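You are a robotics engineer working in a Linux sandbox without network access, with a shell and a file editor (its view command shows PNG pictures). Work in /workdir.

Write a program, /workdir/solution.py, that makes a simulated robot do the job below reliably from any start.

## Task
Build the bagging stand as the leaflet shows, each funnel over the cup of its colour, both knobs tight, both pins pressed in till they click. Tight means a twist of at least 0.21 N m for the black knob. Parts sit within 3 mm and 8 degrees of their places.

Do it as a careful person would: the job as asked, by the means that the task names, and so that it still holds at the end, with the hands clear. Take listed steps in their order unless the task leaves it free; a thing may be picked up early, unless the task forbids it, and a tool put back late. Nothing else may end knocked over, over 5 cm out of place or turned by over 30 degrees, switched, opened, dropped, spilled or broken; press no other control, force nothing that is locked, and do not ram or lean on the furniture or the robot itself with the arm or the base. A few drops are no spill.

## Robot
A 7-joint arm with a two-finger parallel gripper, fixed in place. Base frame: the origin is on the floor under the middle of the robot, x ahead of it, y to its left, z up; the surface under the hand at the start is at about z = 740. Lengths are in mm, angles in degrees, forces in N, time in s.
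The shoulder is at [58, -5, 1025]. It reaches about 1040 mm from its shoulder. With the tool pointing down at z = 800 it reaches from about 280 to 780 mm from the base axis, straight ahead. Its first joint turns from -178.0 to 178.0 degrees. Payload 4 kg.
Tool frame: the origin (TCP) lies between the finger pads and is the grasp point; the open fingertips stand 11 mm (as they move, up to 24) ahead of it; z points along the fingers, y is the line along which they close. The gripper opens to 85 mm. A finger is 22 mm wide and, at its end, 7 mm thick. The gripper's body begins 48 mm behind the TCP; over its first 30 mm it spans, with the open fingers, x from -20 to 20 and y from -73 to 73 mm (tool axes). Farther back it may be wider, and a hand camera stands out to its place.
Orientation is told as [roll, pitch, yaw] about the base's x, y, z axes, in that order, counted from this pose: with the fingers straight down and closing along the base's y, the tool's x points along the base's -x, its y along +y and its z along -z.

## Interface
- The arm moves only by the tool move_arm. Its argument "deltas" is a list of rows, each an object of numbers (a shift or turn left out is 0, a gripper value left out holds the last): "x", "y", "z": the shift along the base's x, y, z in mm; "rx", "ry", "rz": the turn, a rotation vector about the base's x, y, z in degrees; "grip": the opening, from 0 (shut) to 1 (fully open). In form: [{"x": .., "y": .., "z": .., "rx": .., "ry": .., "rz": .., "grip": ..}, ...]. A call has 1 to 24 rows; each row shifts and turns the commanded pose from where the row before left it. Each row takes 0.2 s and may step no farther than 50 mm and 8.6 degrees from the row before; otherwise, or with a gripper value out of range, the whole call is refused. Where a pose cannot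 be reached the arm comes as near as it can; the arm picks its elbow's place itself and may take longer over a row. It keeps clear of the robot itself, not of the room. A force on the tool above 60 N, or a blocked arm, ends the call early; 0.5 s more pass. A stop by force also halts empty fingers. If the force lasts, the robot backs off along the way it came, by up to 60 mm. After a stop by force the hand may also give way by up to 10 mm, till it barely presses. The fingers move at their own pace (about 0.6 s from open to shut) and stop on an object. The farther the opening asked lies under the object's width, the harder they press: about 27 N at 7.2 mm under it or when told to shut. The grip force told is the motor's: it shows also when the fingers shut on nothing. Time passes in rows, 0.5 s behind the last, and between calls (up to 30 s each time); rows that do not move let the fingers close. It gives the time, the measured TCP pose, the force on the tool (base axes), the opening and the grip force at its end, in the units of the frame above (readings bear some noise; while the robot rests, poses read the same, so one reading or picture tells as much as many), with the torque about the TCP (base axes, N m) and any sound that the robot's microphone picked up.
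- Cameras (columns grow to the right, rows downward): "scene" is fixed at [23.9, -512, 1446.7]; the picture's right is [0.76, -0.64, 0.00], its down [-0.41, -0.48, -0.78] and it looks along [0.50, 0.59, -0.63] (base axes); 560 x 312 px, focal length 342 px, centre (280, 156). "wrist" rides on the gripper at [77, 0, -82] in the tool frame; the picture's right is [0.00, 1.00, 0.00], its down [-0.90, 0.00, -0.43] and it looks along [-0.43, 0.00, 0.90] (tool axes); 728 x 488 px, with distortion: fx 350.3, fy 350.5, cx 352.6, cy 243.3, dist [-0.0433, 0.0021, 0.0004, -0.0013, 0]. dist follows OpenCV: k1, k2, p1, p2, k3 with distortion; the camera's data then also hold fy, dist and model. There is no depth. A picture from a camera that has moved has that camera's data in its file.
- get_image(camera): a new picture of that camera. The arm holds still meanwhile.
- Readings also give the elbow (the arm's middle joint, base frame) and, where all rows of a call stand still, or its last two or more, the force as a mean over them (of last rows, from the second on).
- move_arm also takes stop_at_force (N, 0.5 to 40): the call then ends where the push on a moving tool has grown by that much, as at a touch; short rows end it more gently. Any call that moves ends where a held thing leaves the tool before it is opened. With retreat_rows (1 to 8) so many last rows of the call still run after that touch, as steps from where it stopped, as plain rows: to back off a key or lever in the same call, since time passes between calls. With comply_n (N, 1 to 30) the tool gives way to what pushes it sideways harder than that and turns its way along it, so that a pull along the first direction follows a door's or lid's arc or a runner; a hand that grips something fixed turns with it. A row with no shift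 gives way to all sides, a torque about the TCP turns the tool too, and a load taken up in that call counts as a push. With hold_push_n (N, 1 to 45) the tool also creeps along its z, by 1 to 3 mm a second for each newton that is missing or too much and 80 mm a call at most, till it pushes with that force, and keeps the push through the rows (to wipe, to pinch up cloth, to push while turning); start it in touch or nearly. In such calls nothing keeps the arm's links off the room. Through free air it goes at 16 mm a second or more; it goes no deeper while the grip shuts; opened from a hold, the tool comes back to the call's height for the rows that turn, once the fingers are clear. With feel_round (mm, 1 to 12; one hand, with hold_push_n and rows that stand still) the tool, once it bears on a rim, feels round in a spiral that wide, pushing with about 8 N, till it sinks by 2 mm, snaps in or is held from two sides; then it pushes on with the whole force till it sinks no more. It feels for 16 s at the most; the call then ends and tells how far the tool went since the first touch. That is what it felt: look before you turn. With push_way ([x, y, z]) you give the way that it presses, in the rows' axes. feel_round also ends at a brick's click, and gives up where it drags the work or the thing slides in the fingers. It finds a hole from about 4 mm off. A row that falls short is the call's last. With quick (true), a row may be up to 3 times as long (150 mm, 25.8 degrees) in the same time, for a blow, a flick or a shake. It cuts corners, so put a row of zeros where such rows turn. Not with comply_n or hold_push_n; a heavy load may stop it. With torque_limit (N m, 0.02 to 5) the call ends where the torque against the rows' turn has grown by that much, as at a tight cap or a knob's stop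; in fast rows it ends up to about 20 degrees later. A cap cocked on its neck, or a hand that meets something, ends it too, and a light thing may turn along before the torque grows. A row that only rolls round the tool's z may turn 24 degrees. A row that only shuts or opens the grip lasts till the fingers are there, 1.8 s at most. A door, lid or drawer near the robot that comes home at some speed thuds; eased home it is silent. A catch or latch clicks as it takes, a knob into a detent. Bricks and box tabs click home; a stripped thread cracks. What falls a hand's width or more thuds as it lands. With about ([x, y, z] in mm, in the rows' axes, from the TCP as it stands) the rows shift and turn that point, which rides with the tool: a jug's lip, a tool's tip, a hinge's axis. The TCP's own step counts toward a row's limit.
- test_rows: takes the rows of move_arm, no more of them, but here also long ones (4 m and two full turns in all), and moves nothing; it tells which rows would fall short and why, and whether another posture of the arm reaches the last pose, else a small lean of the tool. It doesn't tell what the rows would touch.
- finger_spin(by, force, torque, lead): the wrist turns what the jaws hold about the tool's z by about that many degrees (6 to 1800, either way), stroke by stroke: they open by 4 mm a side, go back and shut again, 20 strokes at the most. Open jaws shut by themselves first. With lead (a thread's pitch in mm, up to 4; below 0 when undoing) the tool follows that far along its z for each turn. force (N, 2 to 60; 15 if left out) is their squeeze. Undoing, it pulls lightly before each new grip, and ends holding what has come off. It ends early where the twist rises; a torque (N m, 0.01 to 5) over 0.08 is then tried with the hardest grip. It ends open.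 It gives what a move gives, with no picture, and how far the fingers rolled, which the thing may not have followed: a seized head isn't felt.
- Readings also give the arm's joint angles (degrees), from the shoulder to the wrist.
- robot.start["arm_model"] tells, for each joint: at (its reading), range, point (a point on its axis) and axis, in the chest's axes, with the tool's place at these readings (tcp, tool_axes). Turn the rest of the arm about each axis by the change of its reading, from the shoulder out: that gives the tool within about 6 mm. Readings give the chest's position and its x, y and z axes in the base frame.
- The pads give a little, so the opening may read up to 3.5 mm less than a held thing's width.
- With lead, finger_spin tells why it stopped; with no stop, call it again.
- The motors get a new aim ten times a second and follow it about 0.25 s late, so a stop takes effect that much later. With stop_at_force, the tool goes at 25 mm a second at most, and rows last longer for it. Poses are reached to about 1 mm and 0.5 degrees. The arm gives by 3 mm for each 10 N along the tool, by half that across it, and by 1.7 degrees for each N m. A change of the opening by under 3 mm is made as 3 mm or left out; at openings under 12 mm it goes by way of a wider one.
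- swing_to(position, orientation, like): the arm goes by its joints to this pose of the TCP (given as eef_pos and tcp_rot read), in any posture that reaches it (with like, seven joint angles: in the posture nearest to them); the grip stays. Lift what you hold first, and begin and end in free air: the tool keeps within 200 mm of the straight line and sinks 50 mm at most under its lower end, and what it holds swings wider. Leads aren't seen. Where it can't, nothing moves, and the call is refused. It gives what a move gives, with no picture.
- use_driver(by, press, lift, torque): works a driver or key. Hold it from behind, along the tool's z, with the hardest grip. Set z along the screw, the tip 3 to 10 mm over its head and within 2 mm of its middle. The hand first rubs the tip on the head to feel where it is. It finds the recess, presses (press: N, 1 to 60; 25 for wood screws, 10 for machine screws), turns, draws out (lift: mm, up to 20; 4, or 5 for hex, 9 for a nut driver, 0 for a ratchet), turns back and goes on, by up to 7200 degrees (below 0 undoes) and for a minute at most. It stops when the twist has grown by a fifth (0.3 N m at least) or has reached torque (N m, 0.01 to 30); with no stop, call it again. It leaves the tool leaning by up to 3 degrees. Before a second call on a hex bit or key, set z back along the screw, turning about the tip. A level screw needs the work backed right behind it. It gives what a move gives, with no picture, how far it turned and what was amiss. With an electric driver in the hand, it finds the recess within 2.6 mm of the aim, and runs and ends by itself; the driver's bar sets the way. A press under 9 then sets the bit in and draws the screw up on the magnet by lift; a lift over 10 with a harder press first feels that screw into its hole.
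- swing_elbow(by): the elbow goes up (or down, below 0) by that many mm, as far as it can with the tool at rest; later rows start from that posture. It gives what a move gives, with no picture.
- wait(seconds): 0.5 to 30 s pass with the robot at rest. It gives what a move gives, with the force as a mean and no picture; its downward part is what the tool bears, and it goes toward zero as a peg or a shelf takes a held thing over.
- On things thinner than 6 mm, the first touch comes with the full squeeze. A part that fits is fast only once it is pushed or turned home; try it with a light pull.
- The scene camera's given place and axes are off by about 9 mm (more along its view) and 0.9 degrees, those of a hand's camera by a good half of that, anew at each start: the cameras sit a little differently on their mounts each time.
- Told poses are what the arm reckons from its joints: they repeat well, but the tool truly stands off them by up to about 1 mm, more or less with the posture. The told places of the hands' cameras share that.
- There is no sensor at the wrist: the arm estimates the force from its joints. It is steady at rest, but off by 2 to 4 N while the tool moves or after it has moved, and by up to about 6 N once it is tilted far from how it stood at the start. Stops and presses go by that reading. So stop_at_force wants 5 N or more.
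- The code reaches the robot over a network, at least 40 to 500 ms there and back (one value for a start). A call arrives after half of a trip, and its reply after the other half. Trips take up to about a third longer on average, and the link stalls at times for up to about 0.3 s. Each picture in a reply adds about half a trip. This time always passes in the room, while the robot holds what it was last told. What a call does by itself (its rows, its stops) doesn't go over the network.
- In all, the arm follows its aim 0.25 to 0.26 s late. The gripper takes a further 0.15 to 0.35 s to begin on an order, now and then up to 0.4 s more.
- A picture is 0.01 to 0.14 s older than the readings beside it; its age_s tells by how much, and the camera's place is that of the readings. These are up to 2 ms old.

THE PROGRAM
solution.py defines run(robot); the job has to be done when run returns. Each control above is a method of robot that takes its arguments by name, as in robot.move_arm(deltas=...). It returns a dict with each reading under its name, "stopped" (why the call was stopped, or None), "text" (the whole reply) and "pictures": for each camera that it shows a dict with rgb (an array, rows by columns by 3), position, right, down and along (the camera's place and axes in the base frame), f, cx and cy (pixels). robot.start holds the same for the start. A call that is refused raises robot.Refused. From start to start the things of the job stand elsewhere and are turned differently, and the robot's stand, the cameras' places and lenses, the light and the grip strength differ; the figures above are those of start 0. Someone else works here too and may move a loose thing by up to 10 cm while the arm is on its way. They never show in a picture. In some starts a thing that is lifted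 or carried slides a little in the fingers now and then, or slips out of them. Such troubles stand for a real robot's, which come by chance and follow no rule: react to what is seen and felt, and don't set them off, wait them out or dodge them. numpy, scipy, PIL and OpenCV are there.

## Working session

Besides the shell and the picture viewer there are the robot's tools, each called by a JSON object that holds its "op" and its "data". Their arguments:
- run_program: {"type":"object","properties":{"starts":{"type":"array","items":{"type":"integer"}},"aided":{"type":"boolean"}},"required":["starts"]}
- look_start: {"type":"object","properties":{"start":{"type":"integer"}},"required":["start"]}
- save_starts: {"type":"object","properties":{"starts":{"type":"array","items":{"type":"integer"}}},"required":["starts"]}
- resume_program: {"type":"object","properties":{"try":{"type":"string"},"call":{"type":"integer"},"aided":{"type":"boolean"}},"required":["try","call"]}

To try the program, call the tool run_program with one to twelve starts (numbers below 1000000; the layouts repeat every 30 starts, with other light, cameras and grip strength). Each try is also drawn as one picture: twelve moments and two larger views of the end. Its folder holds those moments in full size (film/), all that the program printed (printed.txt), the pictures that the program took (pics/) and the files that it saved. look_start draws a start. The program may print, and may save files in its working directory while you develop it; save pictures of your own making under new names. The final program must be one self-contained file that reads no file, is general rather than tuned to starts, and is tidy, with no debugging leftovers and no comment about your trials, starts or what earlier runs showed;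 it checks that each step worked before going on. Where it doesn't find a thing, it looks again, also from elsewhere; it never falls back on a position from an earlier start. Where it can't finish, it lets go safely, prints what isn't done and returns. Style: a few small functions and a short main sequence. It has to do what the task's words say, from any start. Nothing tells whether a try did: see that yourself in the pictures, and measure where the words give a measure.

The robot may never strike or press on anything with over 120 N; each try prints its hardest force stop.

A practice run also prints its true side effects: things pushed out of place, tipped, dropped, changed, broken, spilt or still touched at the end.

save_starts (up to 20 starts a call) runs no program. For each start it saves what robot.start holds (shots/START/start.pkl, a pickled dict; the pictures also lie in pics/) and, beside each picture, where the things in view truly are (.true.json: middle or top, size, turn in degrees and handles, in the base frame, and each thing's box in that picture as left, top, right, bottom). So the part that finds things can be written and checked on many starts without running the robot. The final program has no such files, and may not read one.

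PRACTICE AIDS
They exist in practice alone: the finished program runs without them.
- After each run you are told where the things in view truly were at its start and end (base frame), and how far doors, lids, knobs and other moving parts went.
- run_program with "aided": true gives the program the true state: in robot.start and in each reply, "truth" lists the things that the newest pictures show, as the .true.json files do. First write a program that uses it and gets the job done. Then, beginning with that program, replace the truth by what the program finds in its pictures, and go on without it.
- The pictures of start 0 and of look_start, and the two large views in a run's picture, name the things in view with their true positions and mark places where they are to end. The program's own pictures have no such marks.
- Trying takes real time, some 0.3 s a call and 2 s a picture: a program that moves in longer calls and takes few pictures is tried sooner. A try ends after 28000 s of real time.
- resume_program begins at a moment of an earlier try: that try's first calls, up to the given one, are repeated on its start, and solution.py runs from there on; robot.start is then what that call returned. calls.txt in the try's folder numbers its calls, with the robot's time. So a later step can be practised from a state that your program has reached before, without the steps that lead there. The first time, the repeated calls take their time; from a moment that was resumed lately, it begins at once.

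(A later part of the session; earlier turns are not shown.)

```bash
cd /workdir && sed -n 200,400p dev/src/40_find.py && cat dev/src/50_arm.py
```

```text
    """A mask of the picture without the hand and without the edges of known things."""
    mask = colour_masks(view)["free"].copy()
    for thing in known:
        edges = apply_to_edges(thing.pose, thing.shape.edges(thing.local(view.eye)))
        edges = edges[view.frames(view.project(edges[:, :3]), -30) & ~thing.hides(edges[:, :3], view.eye)]
        ends = edges[:, None, :3] + edges[:, None, 3:] * [[-1], [1]] * max(2, thing.shape.half.max() / 24)
        cv2.polylines(mask, view.project(ends).round().astype(np.int32), False, 0, 5)
    return mask


def outline_guesses(space, shape, known):
    """For a part that its colour does not give away: the poses, with its axis level or flat, where its outline shows."""
    flat, cell = (turn(90 * Y), 1.5) if isinstance(shape, Lathe) else (np.eye(3), 2.5)
    outline = apply_to_edges(pose(rotation=flat), shape.edges(1000 * flat[2]))
    middles = np.array([0, BOARD_TOP, BASE_TOP]) - outline[:, 2].min()
    outline, reach = outline[outline[:, 2] > -0.5], int(norm(shape.half) / cell) + 2
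    grid = np.stack(np.meshgrid(*[np.arange(a, b, cell) for a, b in zip(space.low[:2], space.high[:2])], 0), -1)[:, :, 0]
    masks, found = [unexplained(view, known) for view in space.views], []
    for middle in middles:
        ground, slant, seen = apply(space.board, grid + (middle + np.percentile(outline[:, 2], 30)) * Z), 0, 0.7
        for view, mask in zip(space.views, masks):
            pixels = view.project(ground)
            slant = slant + slants(sample(view.smooth, pixels)) * (sample(mask, pixels) > 250)[..., None]
            seen = seen + (sample(colour_masks(view)["free"], pixels) > 250)[..., None]
        slant = cv2.GaussianBlur(slant / seen, (0, 0), 0.8)
        open_air = space.blockers[0].distance(apply(space.board, grid + middle * Z)) > shape.half.min()
        for yaw in np.arange(0, 360 if shape is PAD else 180, 200 / reach):
            edges, pattern = apply_to_edges(pose(rotation=turn(yaw * Z)), outline), np.zeros((2 * reach + 1,) * 2 + (2,))
            np.add.at(pattern, tuple((edges[:, 1::-1] / cell + reach).round().astype(int).T), slants_along(edges[:, 3:]))
            match = sum(cv2.filter2D(slant[..., k], -1, pattern[..., k]) for k in (0, 1)) * open_air
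            peaks = np.flatnonzero(match == cv2.dilate(match, np.ones((15, 15))))
            found += [(match.flat[k], space.board @ pose(grid.reshape(-1, 3)[k] + middle * Z, turn(yaw * Z) @ flat))
                      for k in peaks[np.argsort(-match.flat[peaks])[:8]]]
    poses = [guess for _, guess in sorted(found, key=lambda option: -option[0])]
    while poses:
        near = [norm((guess - poses[0])[:2, 3]) < 15 for guess in poses]
        yield list(itertools.compress(poses, near))[:4]
        poses = list(itertools.compress(poses, np.logical_not(near)))


def colour_share(thing, views, others):
    """How much of a thing shows in its colour."""
    points, hits, seen = apply(thing.pose, thing.shape.rims[:, :3] * (1 - 1.5 / thing.shape.half)), 0, 10
    for view in views:
        shown = ~np.any([other.hides(points, view.eye) for other in others], 0)
        masked = sum(colour_at(view, other, points) for other in masking(thing.colour))
        hit = colour_at(view, thing.colour, points)
        hits += hit @ shown
        seen += np.maximum(colour_at(view, "free", points) - 0.7 * masked, hit) @ (0.4 + 0.6 * shown)
    return (hits / seen) ** (0.6 if thing.shape in (WASHER, TUBE) else 1)


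def gap_under(thing, others):
    points = thing.skin(2) if thing.shape is PIN else apply(thing.pose, thing.shape.rims[:, :3])
    return min(other.distance(points).min() for other in others)


def evidence(thing, views, others):
    """How much of the pictures a fitted thing explains: edges that show count for it, the others against it."""
    likely = 0.8 if thing.pose[2, 2] < -0.5 and thing.shape is not KEEPER else 1
    return likely * (thing.score - 0.25) * sum(len(visible_edges(view, [thing], others)) for view in views)


def flipped(part):
    """The part in the other attitude that has much the same outline."""
    return replace(part, pose=part.pose @ pose(rotation=turn((90 if part.shape is KEEPER else 180) * X)))


def mouth_first(cup, views):
    """The cup with its z out of its mouth: the end that looks much darker inside than on its rim."""
    def hollowness(end):
        rings = apply(end.pose, [ring(radius, CUP.half[2], 24)[:, :3] for radius in (19.5, 15, 12, 8, 4)])
        facing = [view for view in views if angle_between(view.eye - rings[0].mean(0), end.pose[:3, 2]) < 70
                  and colour_at(view, "free", rings).mean() > 0.8]
        shades = [np.log(sample(view.smooth, view.project(rings)).max(2) + 10) for view in facing]
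        log("hollow", [round(float(np.median(s[0]) - np.percentile(s[1:], 20)), 2) for s in shades]) if 50 < tilt_of(end) < 130 and end.score > .5 and len(views) == 5 else 0  # dbg
        return sum(np.median(shade[0]) - np.percentile(shade[1:], 20) - 0.43 for shade in shades)

    return max((cup, flipped(cup)), key=hollowness)


def best_fit(part, guesses, views, others):
    """Fits the part from each guess, then tries the best one turned, slid along, flipped, higher and lower."""
    def best_of(starts, reaches):
        tries = [refit(replace(part, pose=start), views, others, reaches=reaches) for start in starts]
        return max(tries, key=lambda thing: evidence(thing, views, others))

    close = any(norm(view.eye - guesses[0][:3, 3]) < 280 for view in views)
    best = best_of(guesses, (9, 7, 5, 4, 3) if close else (5, 4, 3))
    if close and part.shape in (KNOB, WASHER) and best.score < 0.7:
        ways = [turn(yaw * Z) @ turn(tilt * Y) for tilt in (35, 80) for yaw in range(0, 360, 60)]
        best = best_of([best.pose] + [pose(best.place, way) for way in ways], (9, 7, 5, 4, 3))
    if part.shape is PIN:
        aside = unit(np.cross(best.pose[:3, 2], Z) + 0.01 * X)
        best = best_of([pose(step * aside) @ start for start in (best.pose, guesses[0]) for step in (0, -3, 3)], (3, 3, 2))
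    if part.shape in (KEEPER, TUBE, PIN):
        length = np.eye(3)[part.shape.half.argmax()]
        best = best_of([best.pose @ pose(slide * length) for slide in (0, -7, 7, -14, 14)],
                       (3, 3, 2) if part.shape is PIN else (6, 4, 3))
    lifts = 0, 5, -5, -np.clip(gap_under(best, others), -12, 12)
    best = best_of([pose(lift * Z) @ end.pose for lift in lifts for end in (best, flipped(best))], (4, 3, 2, 2))
    return mouth_first(best, views) if part.shape is CUP else best


def strip(view, pin, lengths, breadths):
    """The colours of the picture on a grid along and across a pin."""
    along = pin.pose[:3, 2]
    across = unit(np.cross(along, view.eye - pin.place))
    return sample(view.smooth, view.project(pin.place + np.outer(lengths, along)[:, None] + np.outer(breadths, across)))


def bar_contrast(view, pin):
    """How much a lying pin stands out: from any blend of what lies on its two sides, and from what lies past each end."""
    past_one, one, other, past_other = [strip(view, pin, np.arange(a, a + 10), np.arange(-6, 6.1, 0.5)).mean(0)
                                        for a in (-39, -20, 11, 30)]
    profile, inside = (one + other) / 2, slice(7, 18)
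    blends = np.linspace(profile[0], profile[-1], 20)[:, None]
    contrasts = [norm(profile[inside] - blends, axis=2).min(0).max(),
                 norm((one - past_one)[inside], axis=1).mean(), norm((other - past_other)[inside], axis=1).mean()]
    return min(contrasts) / norm(profile, axis=1).mean()


def standing_out(thing, views, others):
    """How sure it is that a thing's edges are its own: enough show, round no other colour, and they end with it."""
    sure = min(sum(len(visible_edges(view, [thing], others)) for view in views) / 110, 1)
    inside = apply(thing.pose, np.outer(range(-14, 15), Z) if thing.shape is PIN else thing.shape.rims[:, :3] * 0.8)
    foreign = ("wood", "yellow", "green", "red", "blue") if thing.shape is PIN else ("wood",)
    sure *= 1 - sum(colour_at(view, colour, inside).mean() for view in views for colour in foreign) / max(len(views), 1)
    if thing.shape is PIN and abs(thing.pose[2, 2]) < 0.9 and views:
        bar = np.median([bar_contrast(view, thing) for view in views]); BARS.append((thing, bar, sure))  # dbg
        sure *= min(np.median([bar_contrast(view, thing) for view in views]) / 0.1, 1)
    if thing.shape is WASHER:
        along = unit(np.cross(thing.pose[:3, 2], Z))
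        beyond = [thing.moved(pose(end * thing.shape.half.max() * along)) for end in (-2, 2)]
        running_on = max(refit(copy, views, [], [0.3] * 6, [2]).score for copy in beyond)
        sure *= np.clip(1.5 - 1.5 * running_on / (thing.score + 0.01), 0, 1)
    return sure


def best_spot(space, part, known, spots, likeness):
    """The best fit of a part among the first few spots, or None."""
    found = []
    for guesses in itertools.islice(spots, 10):
        spot = guesses[0][:3, 3]
        views = [view for view in space.views if colour_at(view, "free", spot[None])[0] > 0.5]
        others = [thing for thing in known if thing.distance(spot) < 90 + part.shape.half.max()]
        best = best_fit(part, guesses + [hint for hint in part.hints if norm(hint[:3, 3] - spot) < 25], views, others)
        gap = gap_under(best, [thing for thing in others if thing.name != "leaflet"])
        resting = np.exp(-(max(abs(gap) - (7 if part.shape is PAD else 4), 0) / 6) ** 2)
        found.append(replace(best, score=best.score * resting * likeness(best, views, others) * (len(views) > 1)))
        log("   spot", found[-1].score, best.score, apply(inv(space.board), best.place), tilt_of(best)) if VERBOSE else 0  # dbg
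        if space.merit(found[-1]) > 0.62:
            break
    return max(found, key=space.merit, default=None)


def find_part(space, part, known):
    """The best match for a part among the spots with its colour or outline that no known thing takes up, or None."""
    found = part.colour and best_spot(space, part, known, space.guesses(part.shape, part.colour, known), colour_share)
    if not part.colour or part.shape is WASHER and not (found and space.merit(found) > 0.42):
        outlines = (guesses for guesses in outline_guesses(space, part.shape, known)
                    if part.colour or (inv(space.board) @ guesses[0])[0, 3] < BOARD.shape.half[0] + 30)
        spots = itertools.chain(([hint] for hint in part.hints), outlines)
        options = [found, best_spot(space, part, known, spots, standing_out)]
        found = max(filter(None, options), key=space.merit, default=None)
    return found
# ---------------------------------------------------------------- the arm

SHOULDER, UPPER_ARM, FOREARM, WRIST_TO_TCP = np.array([60, 0, 1025.0]), 420.8, 314.4, 309.5
JOINT_AXES, JOINT_LIMITS = [Z, Y, -Z, Y, -Z, Y, -Z], np.array([175, 126, 175, 145, 175, 117, 175])
NEAREST, FARTHEST = 255, 722
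MAST = [box("mast", (-105, 145, 700), (-58, 192, 1500)), box("head", (-60, 70, 1490), (10, 280, 1560))]


class Trouble(Exception):
    """A step that did not work out."""


class Refusal(Trouble):
    """A call that the robot did not take."""


def tool_at(joints):
    frame = pose(SHOULDER)
    for axis, angle, length in zip(JOINT_AXES, joints, (0, UPPER_ARM, 0, FOREARM, 0, WRIST_TO_TCP, 0)):
        frame = frame @ pose(rotation=turn(axis * angle)) @ pose(length * Z)
    return frame @ pose(rotation=turn(180 * Z))


def wrist_of(tool):
    return tool[:3, 3] - WRIST_TO_TCP * tool[:3, 2] - SHOULDER


def strain(joints):
    """How uncomfortable postures are: elbow out, wrist twisted, joints near their ends."""
    return (np.square(joints[..., 2::2] / (45, 70, 130)).sum(-1) / 2
            + np.square(np.maximum(25 + abs(joints) - JOINT_LIMITS, 0)).sum(-1) / 400)


def mast_room(joints, tool):
    """The room between the arm's links and the robot's own mast."""
    bearing, stoop = np.radians(joints[..., 0]), np.radians(joints[..., 1])
    elbow = UPPER_ARM * np.stack([np.sin(stoop) * np.cos(bearing), np.sin(stoop) * np.sin(bearing), np.cos(stoop)], -1)
    corners = np.broadcast_arrays(0 * X, elbow, wrist_of(tool), tool[:3, 3] - SHOULDER)
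    points = SHOULDER + np.concatenate(np.linspace(corners[:-1], corners[1:], 7))
    return np.minimum(*[part.distance(points).min(0) for part in MAST]) - 45


def posture(tool):
    """The most comfortable joint angles for a tool pose, and their cost (inf: out of reach)."""
    wrist = wrist_of(tool)
    if not NEAREST - 1 < norm(wrist) < FARTHEST + 1:
        return None, np.inf
    q4 = np.arccos((wrist @ wrist - UPPER_ARM ** 2 - FOREARM ** 2) / (2 * UPPER_ARM * FOREARM))
    q3 = np.radians(np.arange(-70, 71, 7))
    ahead, aside = FOREARM * np.sin(q4) * np.array([np.cos(q3), -np.sin(q3)])
    out = np.sqrt(np.maximum(wrist[:2] @ wrist[:2] - aside ** 2, 1))
    q2 = np.arctan2(out, wrist[2]) - np.arctan2(ahead, UPPER_ARM + FOREARM * np.cos(q4))
    q1 = np.arctan2(wrist[1], wrist[0]) - np.arctan2(aside, out)
    forearm = Rotation.from_euler("ZYZ", np.c_[q1, q2, -q3]).as_matrix() @ turn(np.degrees(q4) * Y)
    rest = forearm.transpose(0, 2, 1) @ tool[:3, :3] @ turn(180 * Z)
    joints = np.degrees(np.c_[q1, q2, q3, np.full(len(q3), q4), -np.arctan2(rest[:, 1, 2], rest[:, 0, 2]),
                              np.arccos(np.clip(rest[:, 2, 2], -1, 1)), -np.arctan2(rest[:, 2, 1], -rest[:, 2, 0])])
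    joints = np.r_[joints, wrap(joints * (1, 1, 1, 1, 1, -1, 1) + (0, 0, 0, 0, 180, 0, 180))]
    room = mast_room(joints, tool) if wrist[0] < 200 else 50
    costs = strain(joints) + max(norm(wrist) - 690, 0) / 30 + np.maximum(45 - room, 0) / 20
    costs[(abs(joints) > JOINT_LIMITS - 3).any(1) | np.tile(out < 50, 2) | (room < 5)] = np.inf
    return joints[costs.argmin()], costs.min()


def within_reach(tool):
    """The pose, shifted towards or away from the robot as far as needed to be reached."""
    wrist = wrist_of(tool)
    out = np.sqrt(max(np.clip(norm(wrist), NEAREST, FARTHEST) ** 2 - wrist[2] ** 2, 0))
    return pose(unit(wrist * (1, 1, 0)) * (out - norm(wrist[:2]))) @ tool


def between(start, goal):
    """Poses along the straight way to the goal; the hand's camera never swings round by the robot's side."""
    def split(tool):
        lean = turn_onto(-Z, tool[:3, 2])
        bearing, facing = [np.degrees(np.arctan2(way[1], way[0])) for way in (tool[:3, 3], lean.T @ tool[:3, 0])]
        return np.r_[tool[:3, 3], turn_of(lean), bearing + wrap(facing - bearing)]

    a, b = split(start), split(goal)
    b[6] = a[6] + wrap(b[6] - a[6]) if abs(wrap(b[6] - a[6])) < 25 else b[6]
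    count = int(max(norm((b - a)[:3]) / 40, (norm((b - a)[3:6]) + abs(b - a)[6]) / 8)) + 1
    return [pose(v[:3], turn(v[3:6]) @ turn((v[6] + 180) * Z) @ TOOL_DOWN) for v in np.linspace(a, b, count + 1)[1:]]


def difference(a, b):
    """How far apart two poses are, in mm and in degrees."""
    return norm(a[:3, 3] - b[:3, 3]), norm(turn_of(a[:3, :3] @ b[:3, :3].T))


class Arm:
    """The robot's controls in terms of tool poses."""

    def __init__(self, robot):
        self.robot, self.correction, self.heard = robot, np.zeros(9), ""
        self.held, self.span = None, 0      # the part in the fingers (in the tool's frame) and its width between them
        self.read(robot.start)
        self.aim = self.tool
        self.mount = inv(self.tool) @ camera_pose(robot.start["pictures"]["wrist"])

    def read(self, reply):
        self.tool = pose(reply["eef_pos"], Rotation.from_euler("xyz", reply["tcp_rot"], True).as_matrix() @ TOOL_DOWN)
        self.width, self.joints = reply["grip_width"], np.array(reply["joint angles"])
        self.force, self.stopped, self.text = np.array(reply["wrist_force"]), reply.get("stopped"), reply.get("text", "")
        self.heard += str(reply.get("heard") or "")
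        self.calls = getattr(self, "calls", -1) + 1; self.reply = reply  # dbg
        log(f"#{self.calls}", self.tool[:3, 3].round(1), self.joints.round(), self.force, self.width, f"t={reply['time_s']:.0f}/{time.time() - T0:.0f}", (self.stopped or "")[:60], reply.get("heard", ""))  # dbg

    def command(self, control, **arguments):
        try:
            self.read(getattr(self.robot, control)(**arguments))
        except self.robot.Refused as refusal:
            log("REFUSED", control, arguments.get("like"))  # dbg
            raise Refusal(f"{control} was refused: {refusal}") from None
        self.aim = self.tool

    def follow(self, poses, width=None, **options):
        """Moves through the poses, a row each. Tells whether nothing stopped it."""
        for first in range(0, len(poses), 24):
            chain = [self.aim, *poses[first:first + 24]]
            steps = [np.r_[b[:3, 3] - a[:3, 3], turn_of(b[:3, :3] @ a[:3, :3].T)] for a, b in zip(chain, chain[1:])]
            rows = [dict(zip(("x", "y", "z", "rx", "ry", "rz"), step.tolist())) for step in steps]
            grip = {} if width is None else {"grip": float(np.clip(width / 85, 0, 1))}
            self.command("move_arm", deltas=[{**row, **grip} for row in rows], **options)
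            if self.stopped or max(difference(self.tool, chain[-1])) > 6:
                return False
            self.aim = chain[-1]
        return True

    def go(self, goal, **options):
        return self.follow(between(self.aim, goal), **options)

    def trim(self, goal):
        """Moves to the goal in free air, and once more if the measured pose falls short of it."""
        self.go(goal)
        shift, angle = difference(self.tool, goal)
        if 1.2 < shift < 10 or 0.5 < angle < 5:
            self.aim = self.tool
            self.go(goal)

    def roll_to(self, goal):
        """Goes to a nearby pose that differs mostly by a roll, in the long rows that rolling allows."""
        way = between(self.aim, goal)
        rolls = [turn_of(b[:3, :3] @ a[:3, :3].T)[2] for a, b in zip([self.aim, *way], way)]
        steps = np.linspace(-sum(rolls), 0, 2 + int(abs(sum(rolls)) / 24))
        self.go(goal @ pose(rotation=turn(-steps[0] * Z)))
        self.follow([goal @ pose(rotation=turn(-step * Z)) for step in steps[1:]])

    def grip(self, width):
        self.follow([self.aim], width)

    def swing(self, joints):
        """Goes straight by the joints, in legs so short that the tool hardly bows off a straight line."""
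        for count in range(1, 9):
            stops = np.linspace(self.joints, joints, 2 * count + 1)
            places = np.array([tool_at(stop)[:3, 3] for stop in stops])
            bows = places[1::2] - (places[:-1:2] + places[2::2]) / 2
            if norm(bows, axis=1).max() < 100 and bows[:, 2].min() > -20:
                break
        for stop in stops[2::2]:
            angles = Rotation.from_matrix(tool_at(stop)[:3, :3] @ TOOL_DOWN).as_euler("xyz", True)
            self.command("swing_to", position=tool_at(stop)[:3, 3].tolist(), orientation=angles.tolist(), like=stop.tolist())
            log("swung", self.joints - stop)  # dbg

    def strained(self, bearable):
        """Whether the joints have drifted into a posture that much less comfortable than needed."""
        best, _ = posture(self.tool)
        return best is not None and strain(self.joints) > strain(best) + bearable

    def flips_for(self, goal):
        """Whether the wrist has to bend over to its other side for the goal, which rows do badly."""
        best, _ = posture(goal)
        return best is not None and best[5] * self.joints[5] < 0 and abs(best[5] - self.joints[5]) > 50

    def look(self):
        reply = self.robot.get_image(camera="wrist")
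        self.heard += str(reply.get("heard") or "")
        self.calls += 1; self.truth = reply.get("truth"); log(f"#{self.calls} look"); SHOTS[self.calls] = self.tool, self.width  # dbg
        return View(reply["pictures"]["wrist"], self.tool, self.width, self.mount, self.correction)

    def looking(self, eye, target, top):
        """The tool pose that puts the camera at the eye, facing the target, with the picture's top that way."""
        along = unit(target - eye)
        right = unit(np.cross(along, top))
        return within_reach(pose(eye, np.c_[right, np.cross(along, right), along]) @ inv(self.mount))


# ---------------------------------------------------------------- keeping clear

@lru_cache(maxsize=None)
def hand_skin(width):
    """Points on the hand, each with the berth it needs: little at the fingertips, more farther back."""
    points = np.vstack([part.skin(5 if part.place[2] > -20 else 9 if part.place[2] > -110 else 15)
                        for part in hand(width)])
    return np.c_[points, np.interp(fingertip(width) - points[:, 2], (0, 15, 110, 250), (0.7, 1.5, 4, 12))]


def room_for(tool, skin, obstacles, enough=30):
    """The least room to spare between the skin's points, carried by the tool, and the obstacles."""
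    points, room = apply(tool, skin[:, :3]), enough
    low, high = points.min(0) - enough, points.max(0) + enough
    for thing in obstacles:
        least, most = thing.bounds
        if (least < high).all() and (most > low).all():
            near = ((points > least - room - 12) & (points < most + room + 12)).all(1)
            room = np.min(thing.distance(points[near]) - skin[near, 3], initial=room)
            if room < 0:
                break
    return room


def clear_way(start, goal, skin, obstacles):
    """The lowest way up, across and down that keeps a good berth; a long way also clears things not known of."""
    rooms = [min(room_for(end, skin, obstacles), 3) - 1 for end in (start, goal)]
    stray = [box("stray", (-2000, -2000, 0), (2000, 2000, TABLE_Z + 70))] if difference(start, goal)[0] > 60 else []
    for height in min(start[2, 3], goal[2, 3]) + np.arange(0, 320 + abs(start - goal)[2, 3], 25):
        over_start, over_goal = [pose(max(height - end[2, 3], 0) * Z) @ end for end in (start, goal)]
        legs = [between(over_start, over_goal), between(start, over_start), between(over_goal, goal)]
        across, up, down = [[within_reach(tool) for tool in leg] for leg in legs]
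        checks = (across[::-1], obstacles + stray, 14), (up, obstacles, rooms[0]), (down, obstacles, rooms[1])
        if all(room_for(tool, skin, things) >= least for leg, things, least in checks for tool in leg):
            way = [start, *up, *across, *down]
            return [tool for a, b in zip(way, way[1:]) if max(difference(a, b)) > 1e-3
                    for tool in (between(a, b) if difference(a, b)[0] > 48 else [b])]
    raise Trouble("no clear way")


def straighten(arm, goal, skin, obstacles):
    """Swings, clear of everything, into the comfortable posture for a pose over the goal."""
    def aloft(tool):
        poses = [within_reach(pose(rise * Z) @ tool) for rise in range(0, 260, 20)]
        poses = [lifted for lifted in poses if np.isfinite(posture(lifted)[1])] or poses[:1]
        return max(poses, key=lambda lifted: room_for(lifted, skin, obstacles, 70) + min(lifted[2, 3], TABLE_Z + 180))

    def room_at(joints):
        return min(room_for(tool_at(joints), skin, obstacles, 50), 20 + mast_room(joints, tool_at(joints)))

    arm.follow(clear_way(arm.aim, aloft(arm.tool), skin, obstacles))
    start, end = arm.joints, posture(aloft(goal))[0]
    if end is None:
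        return
    least = min(room_at(start), room_at(end)) - 5
    for lift, away in sorted(itertools.product(range(0, 60, 8), (0, 25, 50)), key=sum):
        detour = np.linspace(start, end, 9)[[1, 7]] - (away, lift, 0, 0, 0, 0, 0)
        stops = [start, *detour, end] if lift or away else [start, end]
        sweep = np.vstack([np.linspace(a, b, 2 + int(abs(b - a).max() / 5)) for a, b in zip(stops, stops[1:])])
        if all(room_at(joints) >= least for joints in sweep):
            log("straighten", start.round(), end.round(), lift, away, least)  # dbg
            with suppress(Refusal):
                for stop in stops[1:]:
                    arm.swing(stop)
            return


def travel(arm, goal, obstacles, width=None, bearable=1.3):
    """Takes the hand, and what it holds, to the goal without touching anything, and into a fair posture."""
    skin = hand_skin(round(max(arm.width, width or 0)))
    if arm.held:
        skin = np.r_[skin, np.pad(arm.held.skin(8), ((0, 0), (0, 1)))]
    for attempt in range(3):
        if attempt or arm.flips_for(goal):
            straighten(arm, goal, skin, obstacles)
        arrived = arm.follow(clear_way(arm.aim, goal, skin, obstacles), width)
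        if arm.stopped:
            raise Trouble(f"stopped on the way: {arm.stopped}")
        if arrived and (attempt or not arm.strained(bearable)):
            return
    raise Trouble("could not reach a pose")
```

```bash
cd /workdir && cat dev/src/60_plan.py dev/src/70_bench.py
```

```text
# ---------------------------------------------------------------- planning grasps

@dataclass(frozen=True, eq=False)
class Kind:
    """How a kind of part is handled. It is held across its own y axis, spun about its z as the hold says."""
    entry: float            # how far above its seat it begins to engage
    holds: tuple            # (x, z, spin): where the pads take it, best first
    depths: tuple           # how far the fingertips reach past that point, best first
    lean: float             # the most that the hand may lean when it sets the part in
    reversible: bool = False
    sides: tuple = (0,)     # how far off the pads' middle that point may lie
    rights: tuple = ()      # tilts from which it falls flat by itself
    cant: float = 0         # how far it is rolled towards the robot on the way in, to keep the hand off the bridge


OFF_MIDDLE = (0, 4, -4, 7, -7)
KINDS = {CUP: Kind(12, ((0, 14, 0), (0, 4, 0)), (12, 6), 25),
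         TUBE: Kind(ROD_TOP - BASE_TOP, ((0, 22, 0), (0, 8, 0), (0, -8, 0)), (14, 7, 3, 0), 25, True),
         BRIDGE: Kind(ROD_TOP - BASE_TOP - 70, ((0, 0, 0),), (9, 2.5), 15, True),
         WASHER: Kind(ROD_TOP - BASE_TOP - 78, ((0, 0, 0),), (2.8, 1, -1), 15, True, OFF_MIDDLE, (22, 45)),
         KNOB: Kind(8, ((0, 3, 0),), (7, 4, 1), 0, False, OFF_MIDDLE),
         FUNNEL: Kind(20, ((0, 23, 0), (0, -25, 0)), (12, 6), 25),
         PIN: Kind(12, ((0, 16, 0), (0, 2, 0), (0, -14, 0)), (10, 7, 5, 2, 1), 55, False, (0, 9, -9)),
         PAD: Kind(40, tuple((x, 0, spin) for x in (-36, 36) for spin in (0, 180)), (3, 1), 35, cant=5.5),
         KEEPER: Kind(29, ((0, 0, 0), (0, 0, 90)), (4.5, 2.5, 0.5), 25, True, OFF_MIDDLE, (20, 38))}
RELEASE = 7     # how much the fingers open to let go
SPOUT = 26      # the width of a funnel's narrow end
LEANS = sorted({side * lean for lean in (0, 12, 24, 35, 45, 55, 66, 78, 90, 125, 135, 145) for side in (-1, 1)})


@dataclass(frozen=True, eq=False)
class Grasp:
    tool: np.ndarray        # in the part's frame
    width: float
    lean: float = 0
    cost: float = 0
    firm: bool = True       # whether the part can be pushed into a hole with it


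@dataclass
class Plan:
    grasp: Grasp
    opening: float          # of the fingers on the way to the part
    pick: np.ndarray        # the tool's pose on the part
    place: np.ndarray       # the tool's pose with the part at its goal
    cost: float

    @property
    def goal(self):
        return self.place @ inv(self.grasp.tool)


@lru_cache(maxsize=None)
def symmetries(shape):
    """The turns that leave a part as it is."""
    spins = range(0, 360, 15) if isinstance(shape, Lathe) else (0,) if shape is PAD else (0, 180)
    flips = (0, 180) if KINDS[shape].reversible else (0,)
    return np.array([pose(rotation=turn(flip * X) @ turn(spin * Z)) for flip in flips for spin in spins])


@lru_cache(maxsize=None)
def grasps(shape):
    """All ways to hold a kind of part, cheapest first."""
    kind, found = KINDS[shape], []
    for (i, (x, z, spin)), (j, depth), lean, side in itertools.product(enumerate(kind.holds), enumerate(kind.depths),
                                                                       LEANS, kind.sides):
        width = SPOUT if shape is FUNNEL and z < 0 else round(2 * abs(turn(spin * Z)[:, 1]) @ shape.half)
        tool = pose((x, 0, z), turn(spin * Z) @ turn(lean * Y) @ TOOL_DOWN) @ pose((side, 0, depth - fingertip(width)))
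        if room_for(tool, hand_skin(width + 4), [Thing("part", shape, np.eye(4))], 3) >= 0:
            shaft = apply(inv(tool), np.outer(np.arange(-25, 24), Z))
            firm = shape is not PIN or (abs(shaft) < (11, 1, fingertip(width))).all(1).sum() > 11
            found.append(Grasp(tool, width, lean, 0.3 * i + 0.6 * j + abs(lean) / 20 + abs(side) / 7 + 2 * (not firm), firm))
    return sorted(found, key=lambda grasp: grasp.cost)


def hidden_share(part, tool, obstacles):
    """How much of a part the obstacles hide from the hand camera, or nearly so."""
    points, eyes = part.corners[::1 + len(part.corners) // 16], apply(tool, CAMERA_AT + np.outer((-14, 0, 14), Y))
    near = [thing for thing in obstacles if thing.bounds[1][2] > part.place[2] and thing.distance(part.place) < 100]
    return np.mean([np.any([np.zeros(len(points), bool)] + [thing.hides(points, eye) for thing in near], 0) for eye in eyes])


def plausible(tools, width, obstacles):
    """Which of the tool poses point down enough and keep the hand's corners out of the large obstacles."""
    corners = np.vstack([part.corners for part in hand(width) if isinstance(part.shape, Block)])
    kept = np.flatnonzero(tools[:, 2, 2] < -0.53)
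    for thing in [thing for thing in obstacles if thing.shape.half.max() > 130]:
        points = corners @ tools[kept, :3, :3].transpose(0, 2, 1) + tools[kept, None, :3, 3]
        kept = kept[thing.distance(points).min(1) > 0.5]
    return kept


def best_tool(part, poses, grasp, opening, ways, obstacles):
    """Of these poses of a grasped part, the hand's most comfortable one with room for the fingers and the ways out."""
    best, tools = (np.inf, None), poses @ grasp.tool
    shut, opened = hand_skin(grasp.width), hand_skin(round(opening))
    body, fingers = opened[opened[:, 2] < -15], opened[opened[:, 2] >= -15]
    rated = [(posture(tools[k])[1] + (angle_between(tools[k, :3, 2], -Z) / 50) ** 2, k)
             for k in plausible(tools, grasp.width, obstacles)]
    for cost, k in sorted(rated):
        if cost + 0.1 >= best[0]:
            break
        tool, thing = tools[k], replace(part, pose=poses[k])
        checks = [(tool, shut, obstacles)] + [(way(tool), opened, [*obstacles, thing]) for way in ways]
        if all(room_for(*check, 3) >= 0 and np.isfinite(posture(check[0])[1]) for check in checks):
            tall = [other for other in obstacles if other.bounds[1][2] > apply(tool, fingers[:, :3])[:, 2].min()]
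            cost += (12 - min(room_for(way(tool), body, obstacles, 12) for way in ways)) / 6
            cost += (5 - room_for(tool, fingers, tall, 5)) / 3 + 3 * hidden_share(thing, ways[-1](tool), obstacles)
            best = min(best, (cost, tool), key=lambda option: option[0])
    return best


def raised(height):
    return lambda tool: pose(height * Z) @ tool


def drawn_back(distance):
    return lambda tool: tool @ pose(-distance * Z)


def placing(part, goals, obstacles, entry=0, most_lean=180):
    """Gives a function that tells, for a grasp, the cost and the tool's pose to set the part at the best of the goals."""
    ways_out = [raised(h) for h in (entry + 25, *np.linspace(0, entry + 10, 2 + int(entry / 15)))]
    poses = (np.reshape(goals, (-1, 1, 4, 4)) @ symmetries(part.shape)).reshape(-1, 4, 4)

    @lru_cache(maxsize=None)
    def place(grasp):
        allowed = poses[(abs(grasp.lean) <= most_lean) & (grasp.firm | (poses[:, 2, 2] < 0.5))]
        return best_tool(part, allowed, grasp, grasp.width + RELEASE, ways_out, obstacles)

    return place


def plan_move(part, place, obstacles, failed=()):
    """The best way to take a part and to place it, or None. Grasps that have failed before count as dearer."""
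    best, ways_in = None, [raised(20)] + [drawn_back(d) for d in (0, 15, 45)]
    for grasp, gap in itertools.product(grasps(part.shape), (16, 8)):
        cost = grasp.cost + (16 - gap) / 8 + 1.5 * failed.count(grasp)
        if best and cost + 0.3 >= best.cost or place(grasp)[1] is None:
            continue
        cost += place(grasp)[0]
        if best is None or cost < best.cost:
            extra, pick = best_tool(part, part.pose @ symmetries(part.shape), grasp, grasp.width + gap, ways_in, obstacles)
            if pick is not None and (best is None or cost + extra < best.cost):
                best = Plan(grasp, grasp.width + gap, pick, place(grasp)[1], cost + extra)
    return best


def roomy_spots(bench, obstacles):
    """The few spots on the base or the board with most room round them, each with what it lies on and what stands up."""
    found = []
    for support in (BASE, BOARD):
        top = support.bounds[1][2]
        spots = np.array([(x, y, top) for x in range(-340, 341, 10) for y in range(-130, 131, 10)])
        spots = spots[(abs(support.local(spots)) < support.shape.half + (-35, -35, 1)).all(1)]
        higher = [thing for thing in obstacles if thing.bounds[1][2] > bench.board[2, 3] + top + 2]
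        above = apply(bench.board, spots + np.array([12, 60, 110])[:, None, None] * Z)
        rooms = np.min([thing.distance(above).min(0) for thing in higher]
                       + [norm(above[0] - spot, axis=1) - 15 for spot in bench.uneven], 0)
        comforts = np.minimum(rooms, 90) - abs(norm(above[0, :, :2], axis=1) - 540) / 8
        found += [(comfort, spot, support, higher) for comfort, spot, room in zip(comforts, spots, rooms) if room > 30]
    chosen = []
    for _, *option in sorted(found, key=lambda option: -option[0]):
        chosen += [option] if len(chosen) < 4 and all(norm(option[0] - other[0]) > 60 for other in chosen) else []
    return chosen


def free_spots(part, tilts, bench, obstacles):
    """Poses, a little above the ground, in which the part can be left with one of these tilts."""
    holders = [bench.board @ stored.pose for stored in STORED if stored.name == part.name and tilts[0] == 0]
    if holders:
        return holders
    axes = [Y] if isinstance(part.shape, Lathe) else [X, Y]
    ways = [turn(yaw * Z) @ turn(tilt * axis) for tilt in tilts for axis in axes
            for yaw in range(0, 360, 45 if tilt or len(axes) > 1 else 360)]
    skin, found = np.pad(part.shape.skin(8), ((0, 0), (0, 1))), []
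    for (spot, support, higher), way in itertools.product(roomy_spots(bench, obstacles), ways):
        there = pose(spot + (3 - (part.shape.hull @ way.T)[:, 2].min()) * Z, way)
        foot = apply(there, part.shape.hull * 1.15) * (1, 1, 0) + (spot[2] - 4) * Z
        if np.mean(support.distance(foot) < 0) > 0.97 and room_for(bench.board @ there, skin, higher) > 12:
            found.append(bench.board @ there)
    return found


def ledges(bench):
    """Poses in which a pin lies with its point well out over an edge, where the fingers can get round it."""
    edges = ([(bench.base, (side * 142, y, BASE_TOP), side * X) for side in (-1, 1) for y in (-5, 25)]
             + [(bench.base, (x, -27, BASE_TOP), -Y) for x in (30, 100)]
             + [(bench.board, (-300 + side * 22, y, 31), side * X) for side in (-1, 1) for y in (-15, 75)]
             + [(bench.board, (310, 130 + side * 10, 24.5), side * Y) for side in (-1, 1)])
    return [frame @ pose(edge - 7 * out + 6 * Z, turn_onto(Z, out)) for frame, edge, out in edges]


def canted(seat, shape):
    """The pose in which a part is brought onto its seat."""
    cant = KINDS[shape].cant
    return seat @ pose(shape.half[1] * np.sin(np.radians(cant)) * Z, turn(cant * X))


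def plan_staging(part, to_seat, bench, obstacles, failed):
    """A plan that stands the part up on a free spot or, failing that, lays it down where it is easiest to go on from."""
    def onward_cost(goal):
        there = replace(part, pose=raised(-3)(goal))
        plan = plan_move(there, to_seat if part.shape is PIN else uprights[-1], obstacles)
        return plan.cost if plan else 99

    if not plan_move(part, lambda grasp: (0, grasp.tool), obstacles):
        return None
    tilts = 0, *KINDS[part.shape].rights
    uprights = [placing(part, free_spots(part, [tilt], bench, obstacles), obstacles) for tilt in tilts]
    plan = None
    for upright in uprights:
        plan = plan or plan_move(part, upright, obstacles, failed)
    if plan:
        return plan
    skin = np.pad(part.shape.skin(8), ((0, 0), (0, 1)))
    edges = [goal for goal in ledges(bench) if part.shape is PIN and room_for(goal, skin, obstacles) > 2]
    ranked = sorted(free_spots(part, [90], bench, obstacles) + edges, key=onward_cost)
    for goals in (ranked[:2], ranked[2:6], ranked[6:]):
        plan = plan or plan_move(part, placing(part, goals, obstacles), obstacles, failed)
    return plan


def plan_part(part, seat, bench, failed=()):
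    """A plan that sets the part on its seat or, failing that, leaves it where it is easier to take. Tells which."""
    kind = KINDS[part.shape]
    to_seat = placing(part, [canted(seat, part.shape)], bench.obstacles(part), kind.entry, kind.lean)
    for grazable in (0, 1.2):
        obstacles = [replace(thing, grazable=grazable) for thing in bench.obstacles(part)]
        direct = plan_move(part, to_seat, obstacles, failed)
        plan = direct or plan_staging(part, to_seat, bench, obstacles, failed)
        if plan:
            return plan, plan is direct
    bench.doubt(part)
    raise Trouble(f"found no way to take the {part.name}")


# ---------------------------------------------------------------- the bench as it is known

COLOURS = ("blue", "yellow", "red")
KIT = ([Thing(f"{colour} {name}", shape, None, colour) for name, shape in (("funnel", FUNNEL), ("cup", CUP))
        for colour in COLOURS] + [Thing("keeper", KEEPER, None, "yellow")]
       + [Thing(f"{which} {name}", shape, None, colour) for which in ("left", "right")
          for name, shape, colour in (("tube", TUBE, "green"), ("knob", KNOB, "black"), ("washer", WASHER, "white"))])
STORED = [standing("bridge", BRIDGE, 0, -100, 21), standing("pad", PAD, 260, -110, 17),
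          standing("far pin", PIN, 288, 130, 11), standing("near pin", PIN, 332, 130, 11)]
FOUND = 0.35


@dataclass
class Bench:
    board: np.ndarray
    base: np.ndarray = None
    leaflet: np.ndarray = None
    parts: dict = field(default_factory=dict)
    last_seen: dict = field(default_factory=dict)
    uneven: list = field(default_factory=list)          # spots where a part met something as it was set down
    false_leads: list = field(default_factory=list)     # spots where a part seemed to be, but was not

    def lose(self, part):
        self.parts.pop(part.name, None)
        self.last_seen[part.name] = part.place * (1, 1, 0) + (TABLE_Z + 20) * Z

    def doubt(self, part):
        self.false_leads.append(part.place)
        self.lose(part)

    def carry(self, support, before, after):
        """Moves the parts that lie on a support along with its frame."""
        for name, part in self.parts.items():
            if (abs(support.moved(before).local(part.place)[:2]) < support.shape.half[:2]).all():
                self.parts[name] = part.moved(after @ inv(before))

    def move_board(self, board):
        self.carry(BOARD, self.board, board)
        self.board, self.base = board, board @ inv(self.board) @ self.base

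    def move_base(self, base):
        self.carry(BASE, self.base, base)
        self.base = base

    def obstacles(self, without=None):
        return ([thing.moved(self.board) for thing in (TABLE, *FITTINGS, *CLEATS, *NEXT_BENCH)]
                + [thing.moved(self.base) for thing in STAND] + [BEHIND_LEAFLET.moved(self.leaflet)]
                + [part for part in self.parts.values() if without is None or part.name != without.name])

    def known(self, without=None):
        return [thing for thing in self.obstacles(without) if thing.name != "neighbour"]


UNKNOWN = [box("table", (-2000, -2000, 0), (2000, 2000, TABLE_Z + 150))]


def look_from(arm, tools, obstacles):
    """A picture from the first of these poses of the hand that is clear and comfortable."""
    costs = [max(posture(tool)[1], 1.2) + k / 4 if room_for(tool, hand_skin(85), obstacles) > 8 else np.inf
             for k, tool in enumerate(tools)]
    if np.isinf(costs).all():
        raise Trouble("the camera cannot be brought there")
    travel(arm, tools[np.argmin(costs)], obstacles, 85)
    return arm.look()


def view_from(arm, frame, eye, target, top=Y, obstacles=UNKNOWN):
    """A picture from an eye to a target, all given in a frame; from farther out where the arm would be cramped."""
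    eye, target, top = apply(frame, eye), apply(frame, target), frame[:3, :3] @ top
    outward = unit(X + unit(target * (1, 1, 0)))
    return look_from(arm, [arm.looking(eye + shift * outward, target, top) for shift in range(0, 121, 20)], obstacles)


def overview(arm):
    """Looks down from high up, at one bearing after another, till the board shows."""
    arm.go(within_reach(pose([*arm.tool[:2, 3], TABLE_Z + 380], arm.tool[:3, :3])))
    views, ahead = [], np.degrees(np.arctan2(arm.tool[1, 3], arm.tool[0, 3]))
    for bearing in (np.clip(ahead, -15, 60), 45, 0, -45, 90):
        views.append(view_from(arm, pose(TABLE_Z * Z, turn(bearing * Z)), (500, 0, 560), (500, 0, 0), X))
        board, match = find_board(views)
        log("board", match)  # dbg
        if match > 0.5:
            return board, views
    raise Trouble("the work board was not found")


def survey(arm, board, shift=0):
    """Pictures all over the board and the table round it."""
    near = [((x + shift, -70, 385), (x + shift, -130, 0)) for x in (-340, -170, 0, 170, 340)]
    far = [((x - shift, 90, 390), (x - shift, 110, 0)) for x in (350, 230, 70, -120, -240, -360)]
    views = []
    for stand in near + far:
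        with suppress(Trouble):
            views.append(view_from(arm, board, *stand))
    return views


def place_board(arm, bench, views):
    """Calibrates the camera on the board and finds the leaflet."""
    slanted = [view_from(arm, bench.board, (110 * side, 10, 330), (20 * side, 20, 20), side * X + 0.2 * Y)
               for side in (-1, 1)]
    bench.board, arm.correction = calibrate(views + slanted, bench.board)
    bench.base = bench.board
    bench.leaflet, score = find_leaflet(views[-6:], bench.board)
    log("calibrated", bench.board[:3, 3], turn_of(bench.board[:3, :3]), arm.correction, "leaflet", score)  # dbg


def space_for(bench, views, low=(-550, -230), high=(450, 460)):
    blockers = [BEHIND_LEAFLET.moved(bench.leaflet), BASE.moved(bench.base)]
    return Space(views, bench.board, (*low, 0), (*high, 100), blockers, bench.false_leads)


def explore(arm):
    """Finds the board, the leaflet and the parts. Gives the bench and the leaflet's order of colours."""
    board, views = overview(arm)
    bench = Bench(board)
    views += survey(arm, board)
    place_board(arm, bench, views)
    bench.parts = {part.name: replace(part.moved(bench.board), checked=True) for part in STORED}
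    space = space_for(bench, views[-11:])
    for part in KIT:
        found = find_part(space, part, bench.known())
        if found and found.score > FOUND:
            bench.parts[part.name] = found
        log(part.name, *([found.score, apply(inv(bench.board), found.place), angle_between(found.pose[:3, 2], Z)] if found else []))  # dbg
    return bench, read_colour_order(views, bench.leaflet)


def views_round(arm, bench, spot, height, spread, along=None):
    """Pictures of a spot from three sides, and from both ends of a level way along, as far as the arm gets there."""
    frame, views = pose(spot, turn(np.degrees(np.arctan2(spot[1], spot[0])) * Z)), []
    stands = [(spread * np.array(side), (0, 0, 0)) for side in ((-0.3, 1, 0), (0.4, 0, 0), (-0.3, -1, 0))]
    for way in () if along is None else unit(along * (1, 1, 0)) @ frame[:3, :3] * [[1], [-1]]:
        stands.append((160 * way, 70 * way))
    for eye, target in stands:
        for rise in (0, 60, 120):
            try:
                views.append(view_from(arm, frame, eye + (height + rise) * Z, target, X, bench.obstacles()))
                break
            except Trouble:
                continue
    return views


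def space_near(arm, bench, part, spot, reach, along=None):
    """Looks at all the room in which a part lies if it is within that reach of a spot."""
    views = views_round(arm, bench, spot, 200 + reach, 60 + 0.3 * reach, along)
    if len(views) < 2:
        raise Trouble(f"there is no room to look at the {part.name}")
    middle, margin = apply(inv(bench.board), spot)[:2], reach + max(45, part.shape.half.max())
    return space_for(bench, views, middle - margin, middle + margin)


def search(arm, bench, part):
    """The likeliest place of a part that is not known: round where it was last seen first, then all over."""
    def spaces():
        if part.name in bench.last_seen:
            with suppress(Trouble):
                yield space_near(arm, bench, part, bench.last_seen[part.name], 130)
        for shift in (0, 45):
            yield space_for(bench, survey(arm, bench.board, shift))

    best, merit = None, 0
    for space in spaces():
        found = find_part(space, part, bench.known())
        log("search", part.name, len(space.views), *([found.score, apply(inv(bench.board), found.place)] if found else []))  # dbg
        if found and found.score > 0.2 and space.merit(found) > merit:
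            best, merit = found, space.merit(found)
        if merit > FOUND:
            break
    if not best:
        raise Trouble(f"the {part.name} was not found")
    bench.parts[part.name] = best
    return best


def inspect(arm, bench, part):
    """The pose of a part as pictures from close by show it."""
    lying_cup = part.shape is CUP and abs(part.pose[2, 2]) < 0.65
    space = space_near(arm, bench, part, part.place, 15, part.pose[:3, 2] if lying_cup else None)
    found = find_part(space, replace(part, hints=[part.pose]), bench.known(part))
    log("inspected", *([found.score, apply(inv(bench.board), found.place), tilt_of(found), true_error(arm, found)] if found else []))  # dbg
    enough = (0.48 if part.shape in (WASHER, KNOB) else FOUND) * 0.8 ** space.doubts(part)
    if not found or found.score < max(enough, 0.26):
        bench.doubt(part)
        raise Trouble(f"the {part.name} is not where it seemed to be")
    return found


def point_first(arm, bench, pin):
    """The pin with its z out of its pointed end, as a look from very close by tells."""
    beside = unit(np.cross(pin.pose[:3, 2], Z) + 0.01 * X)
    tools = [arm.looking(pin.place + height * Z, pin.place - 0.48 * height * top, top)
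             for height in range(105, 240, 15) for top in (beside, -beside)]
    view = look_from(arm, tools, bench.obstacles())
    pin = refit(pin, [view], bench.known(pin), (2, 2, 2, 3, 3, 0.1), (8, 6, 4, 3, 2))
    log("close look", norm(view.eye - pin.place), pin.score, repr(pin.pose[:3].round(4).tolist()), [t for t in arm.truth or [] if "pin" in t["name"]])  # dbg
    return max((pin, flipped(pin)), key=lambda end: refit(end, [view], bench.known(pin), (1, 1, 1, 1, 1, 0.1), (3, 2, 2)).score)
```

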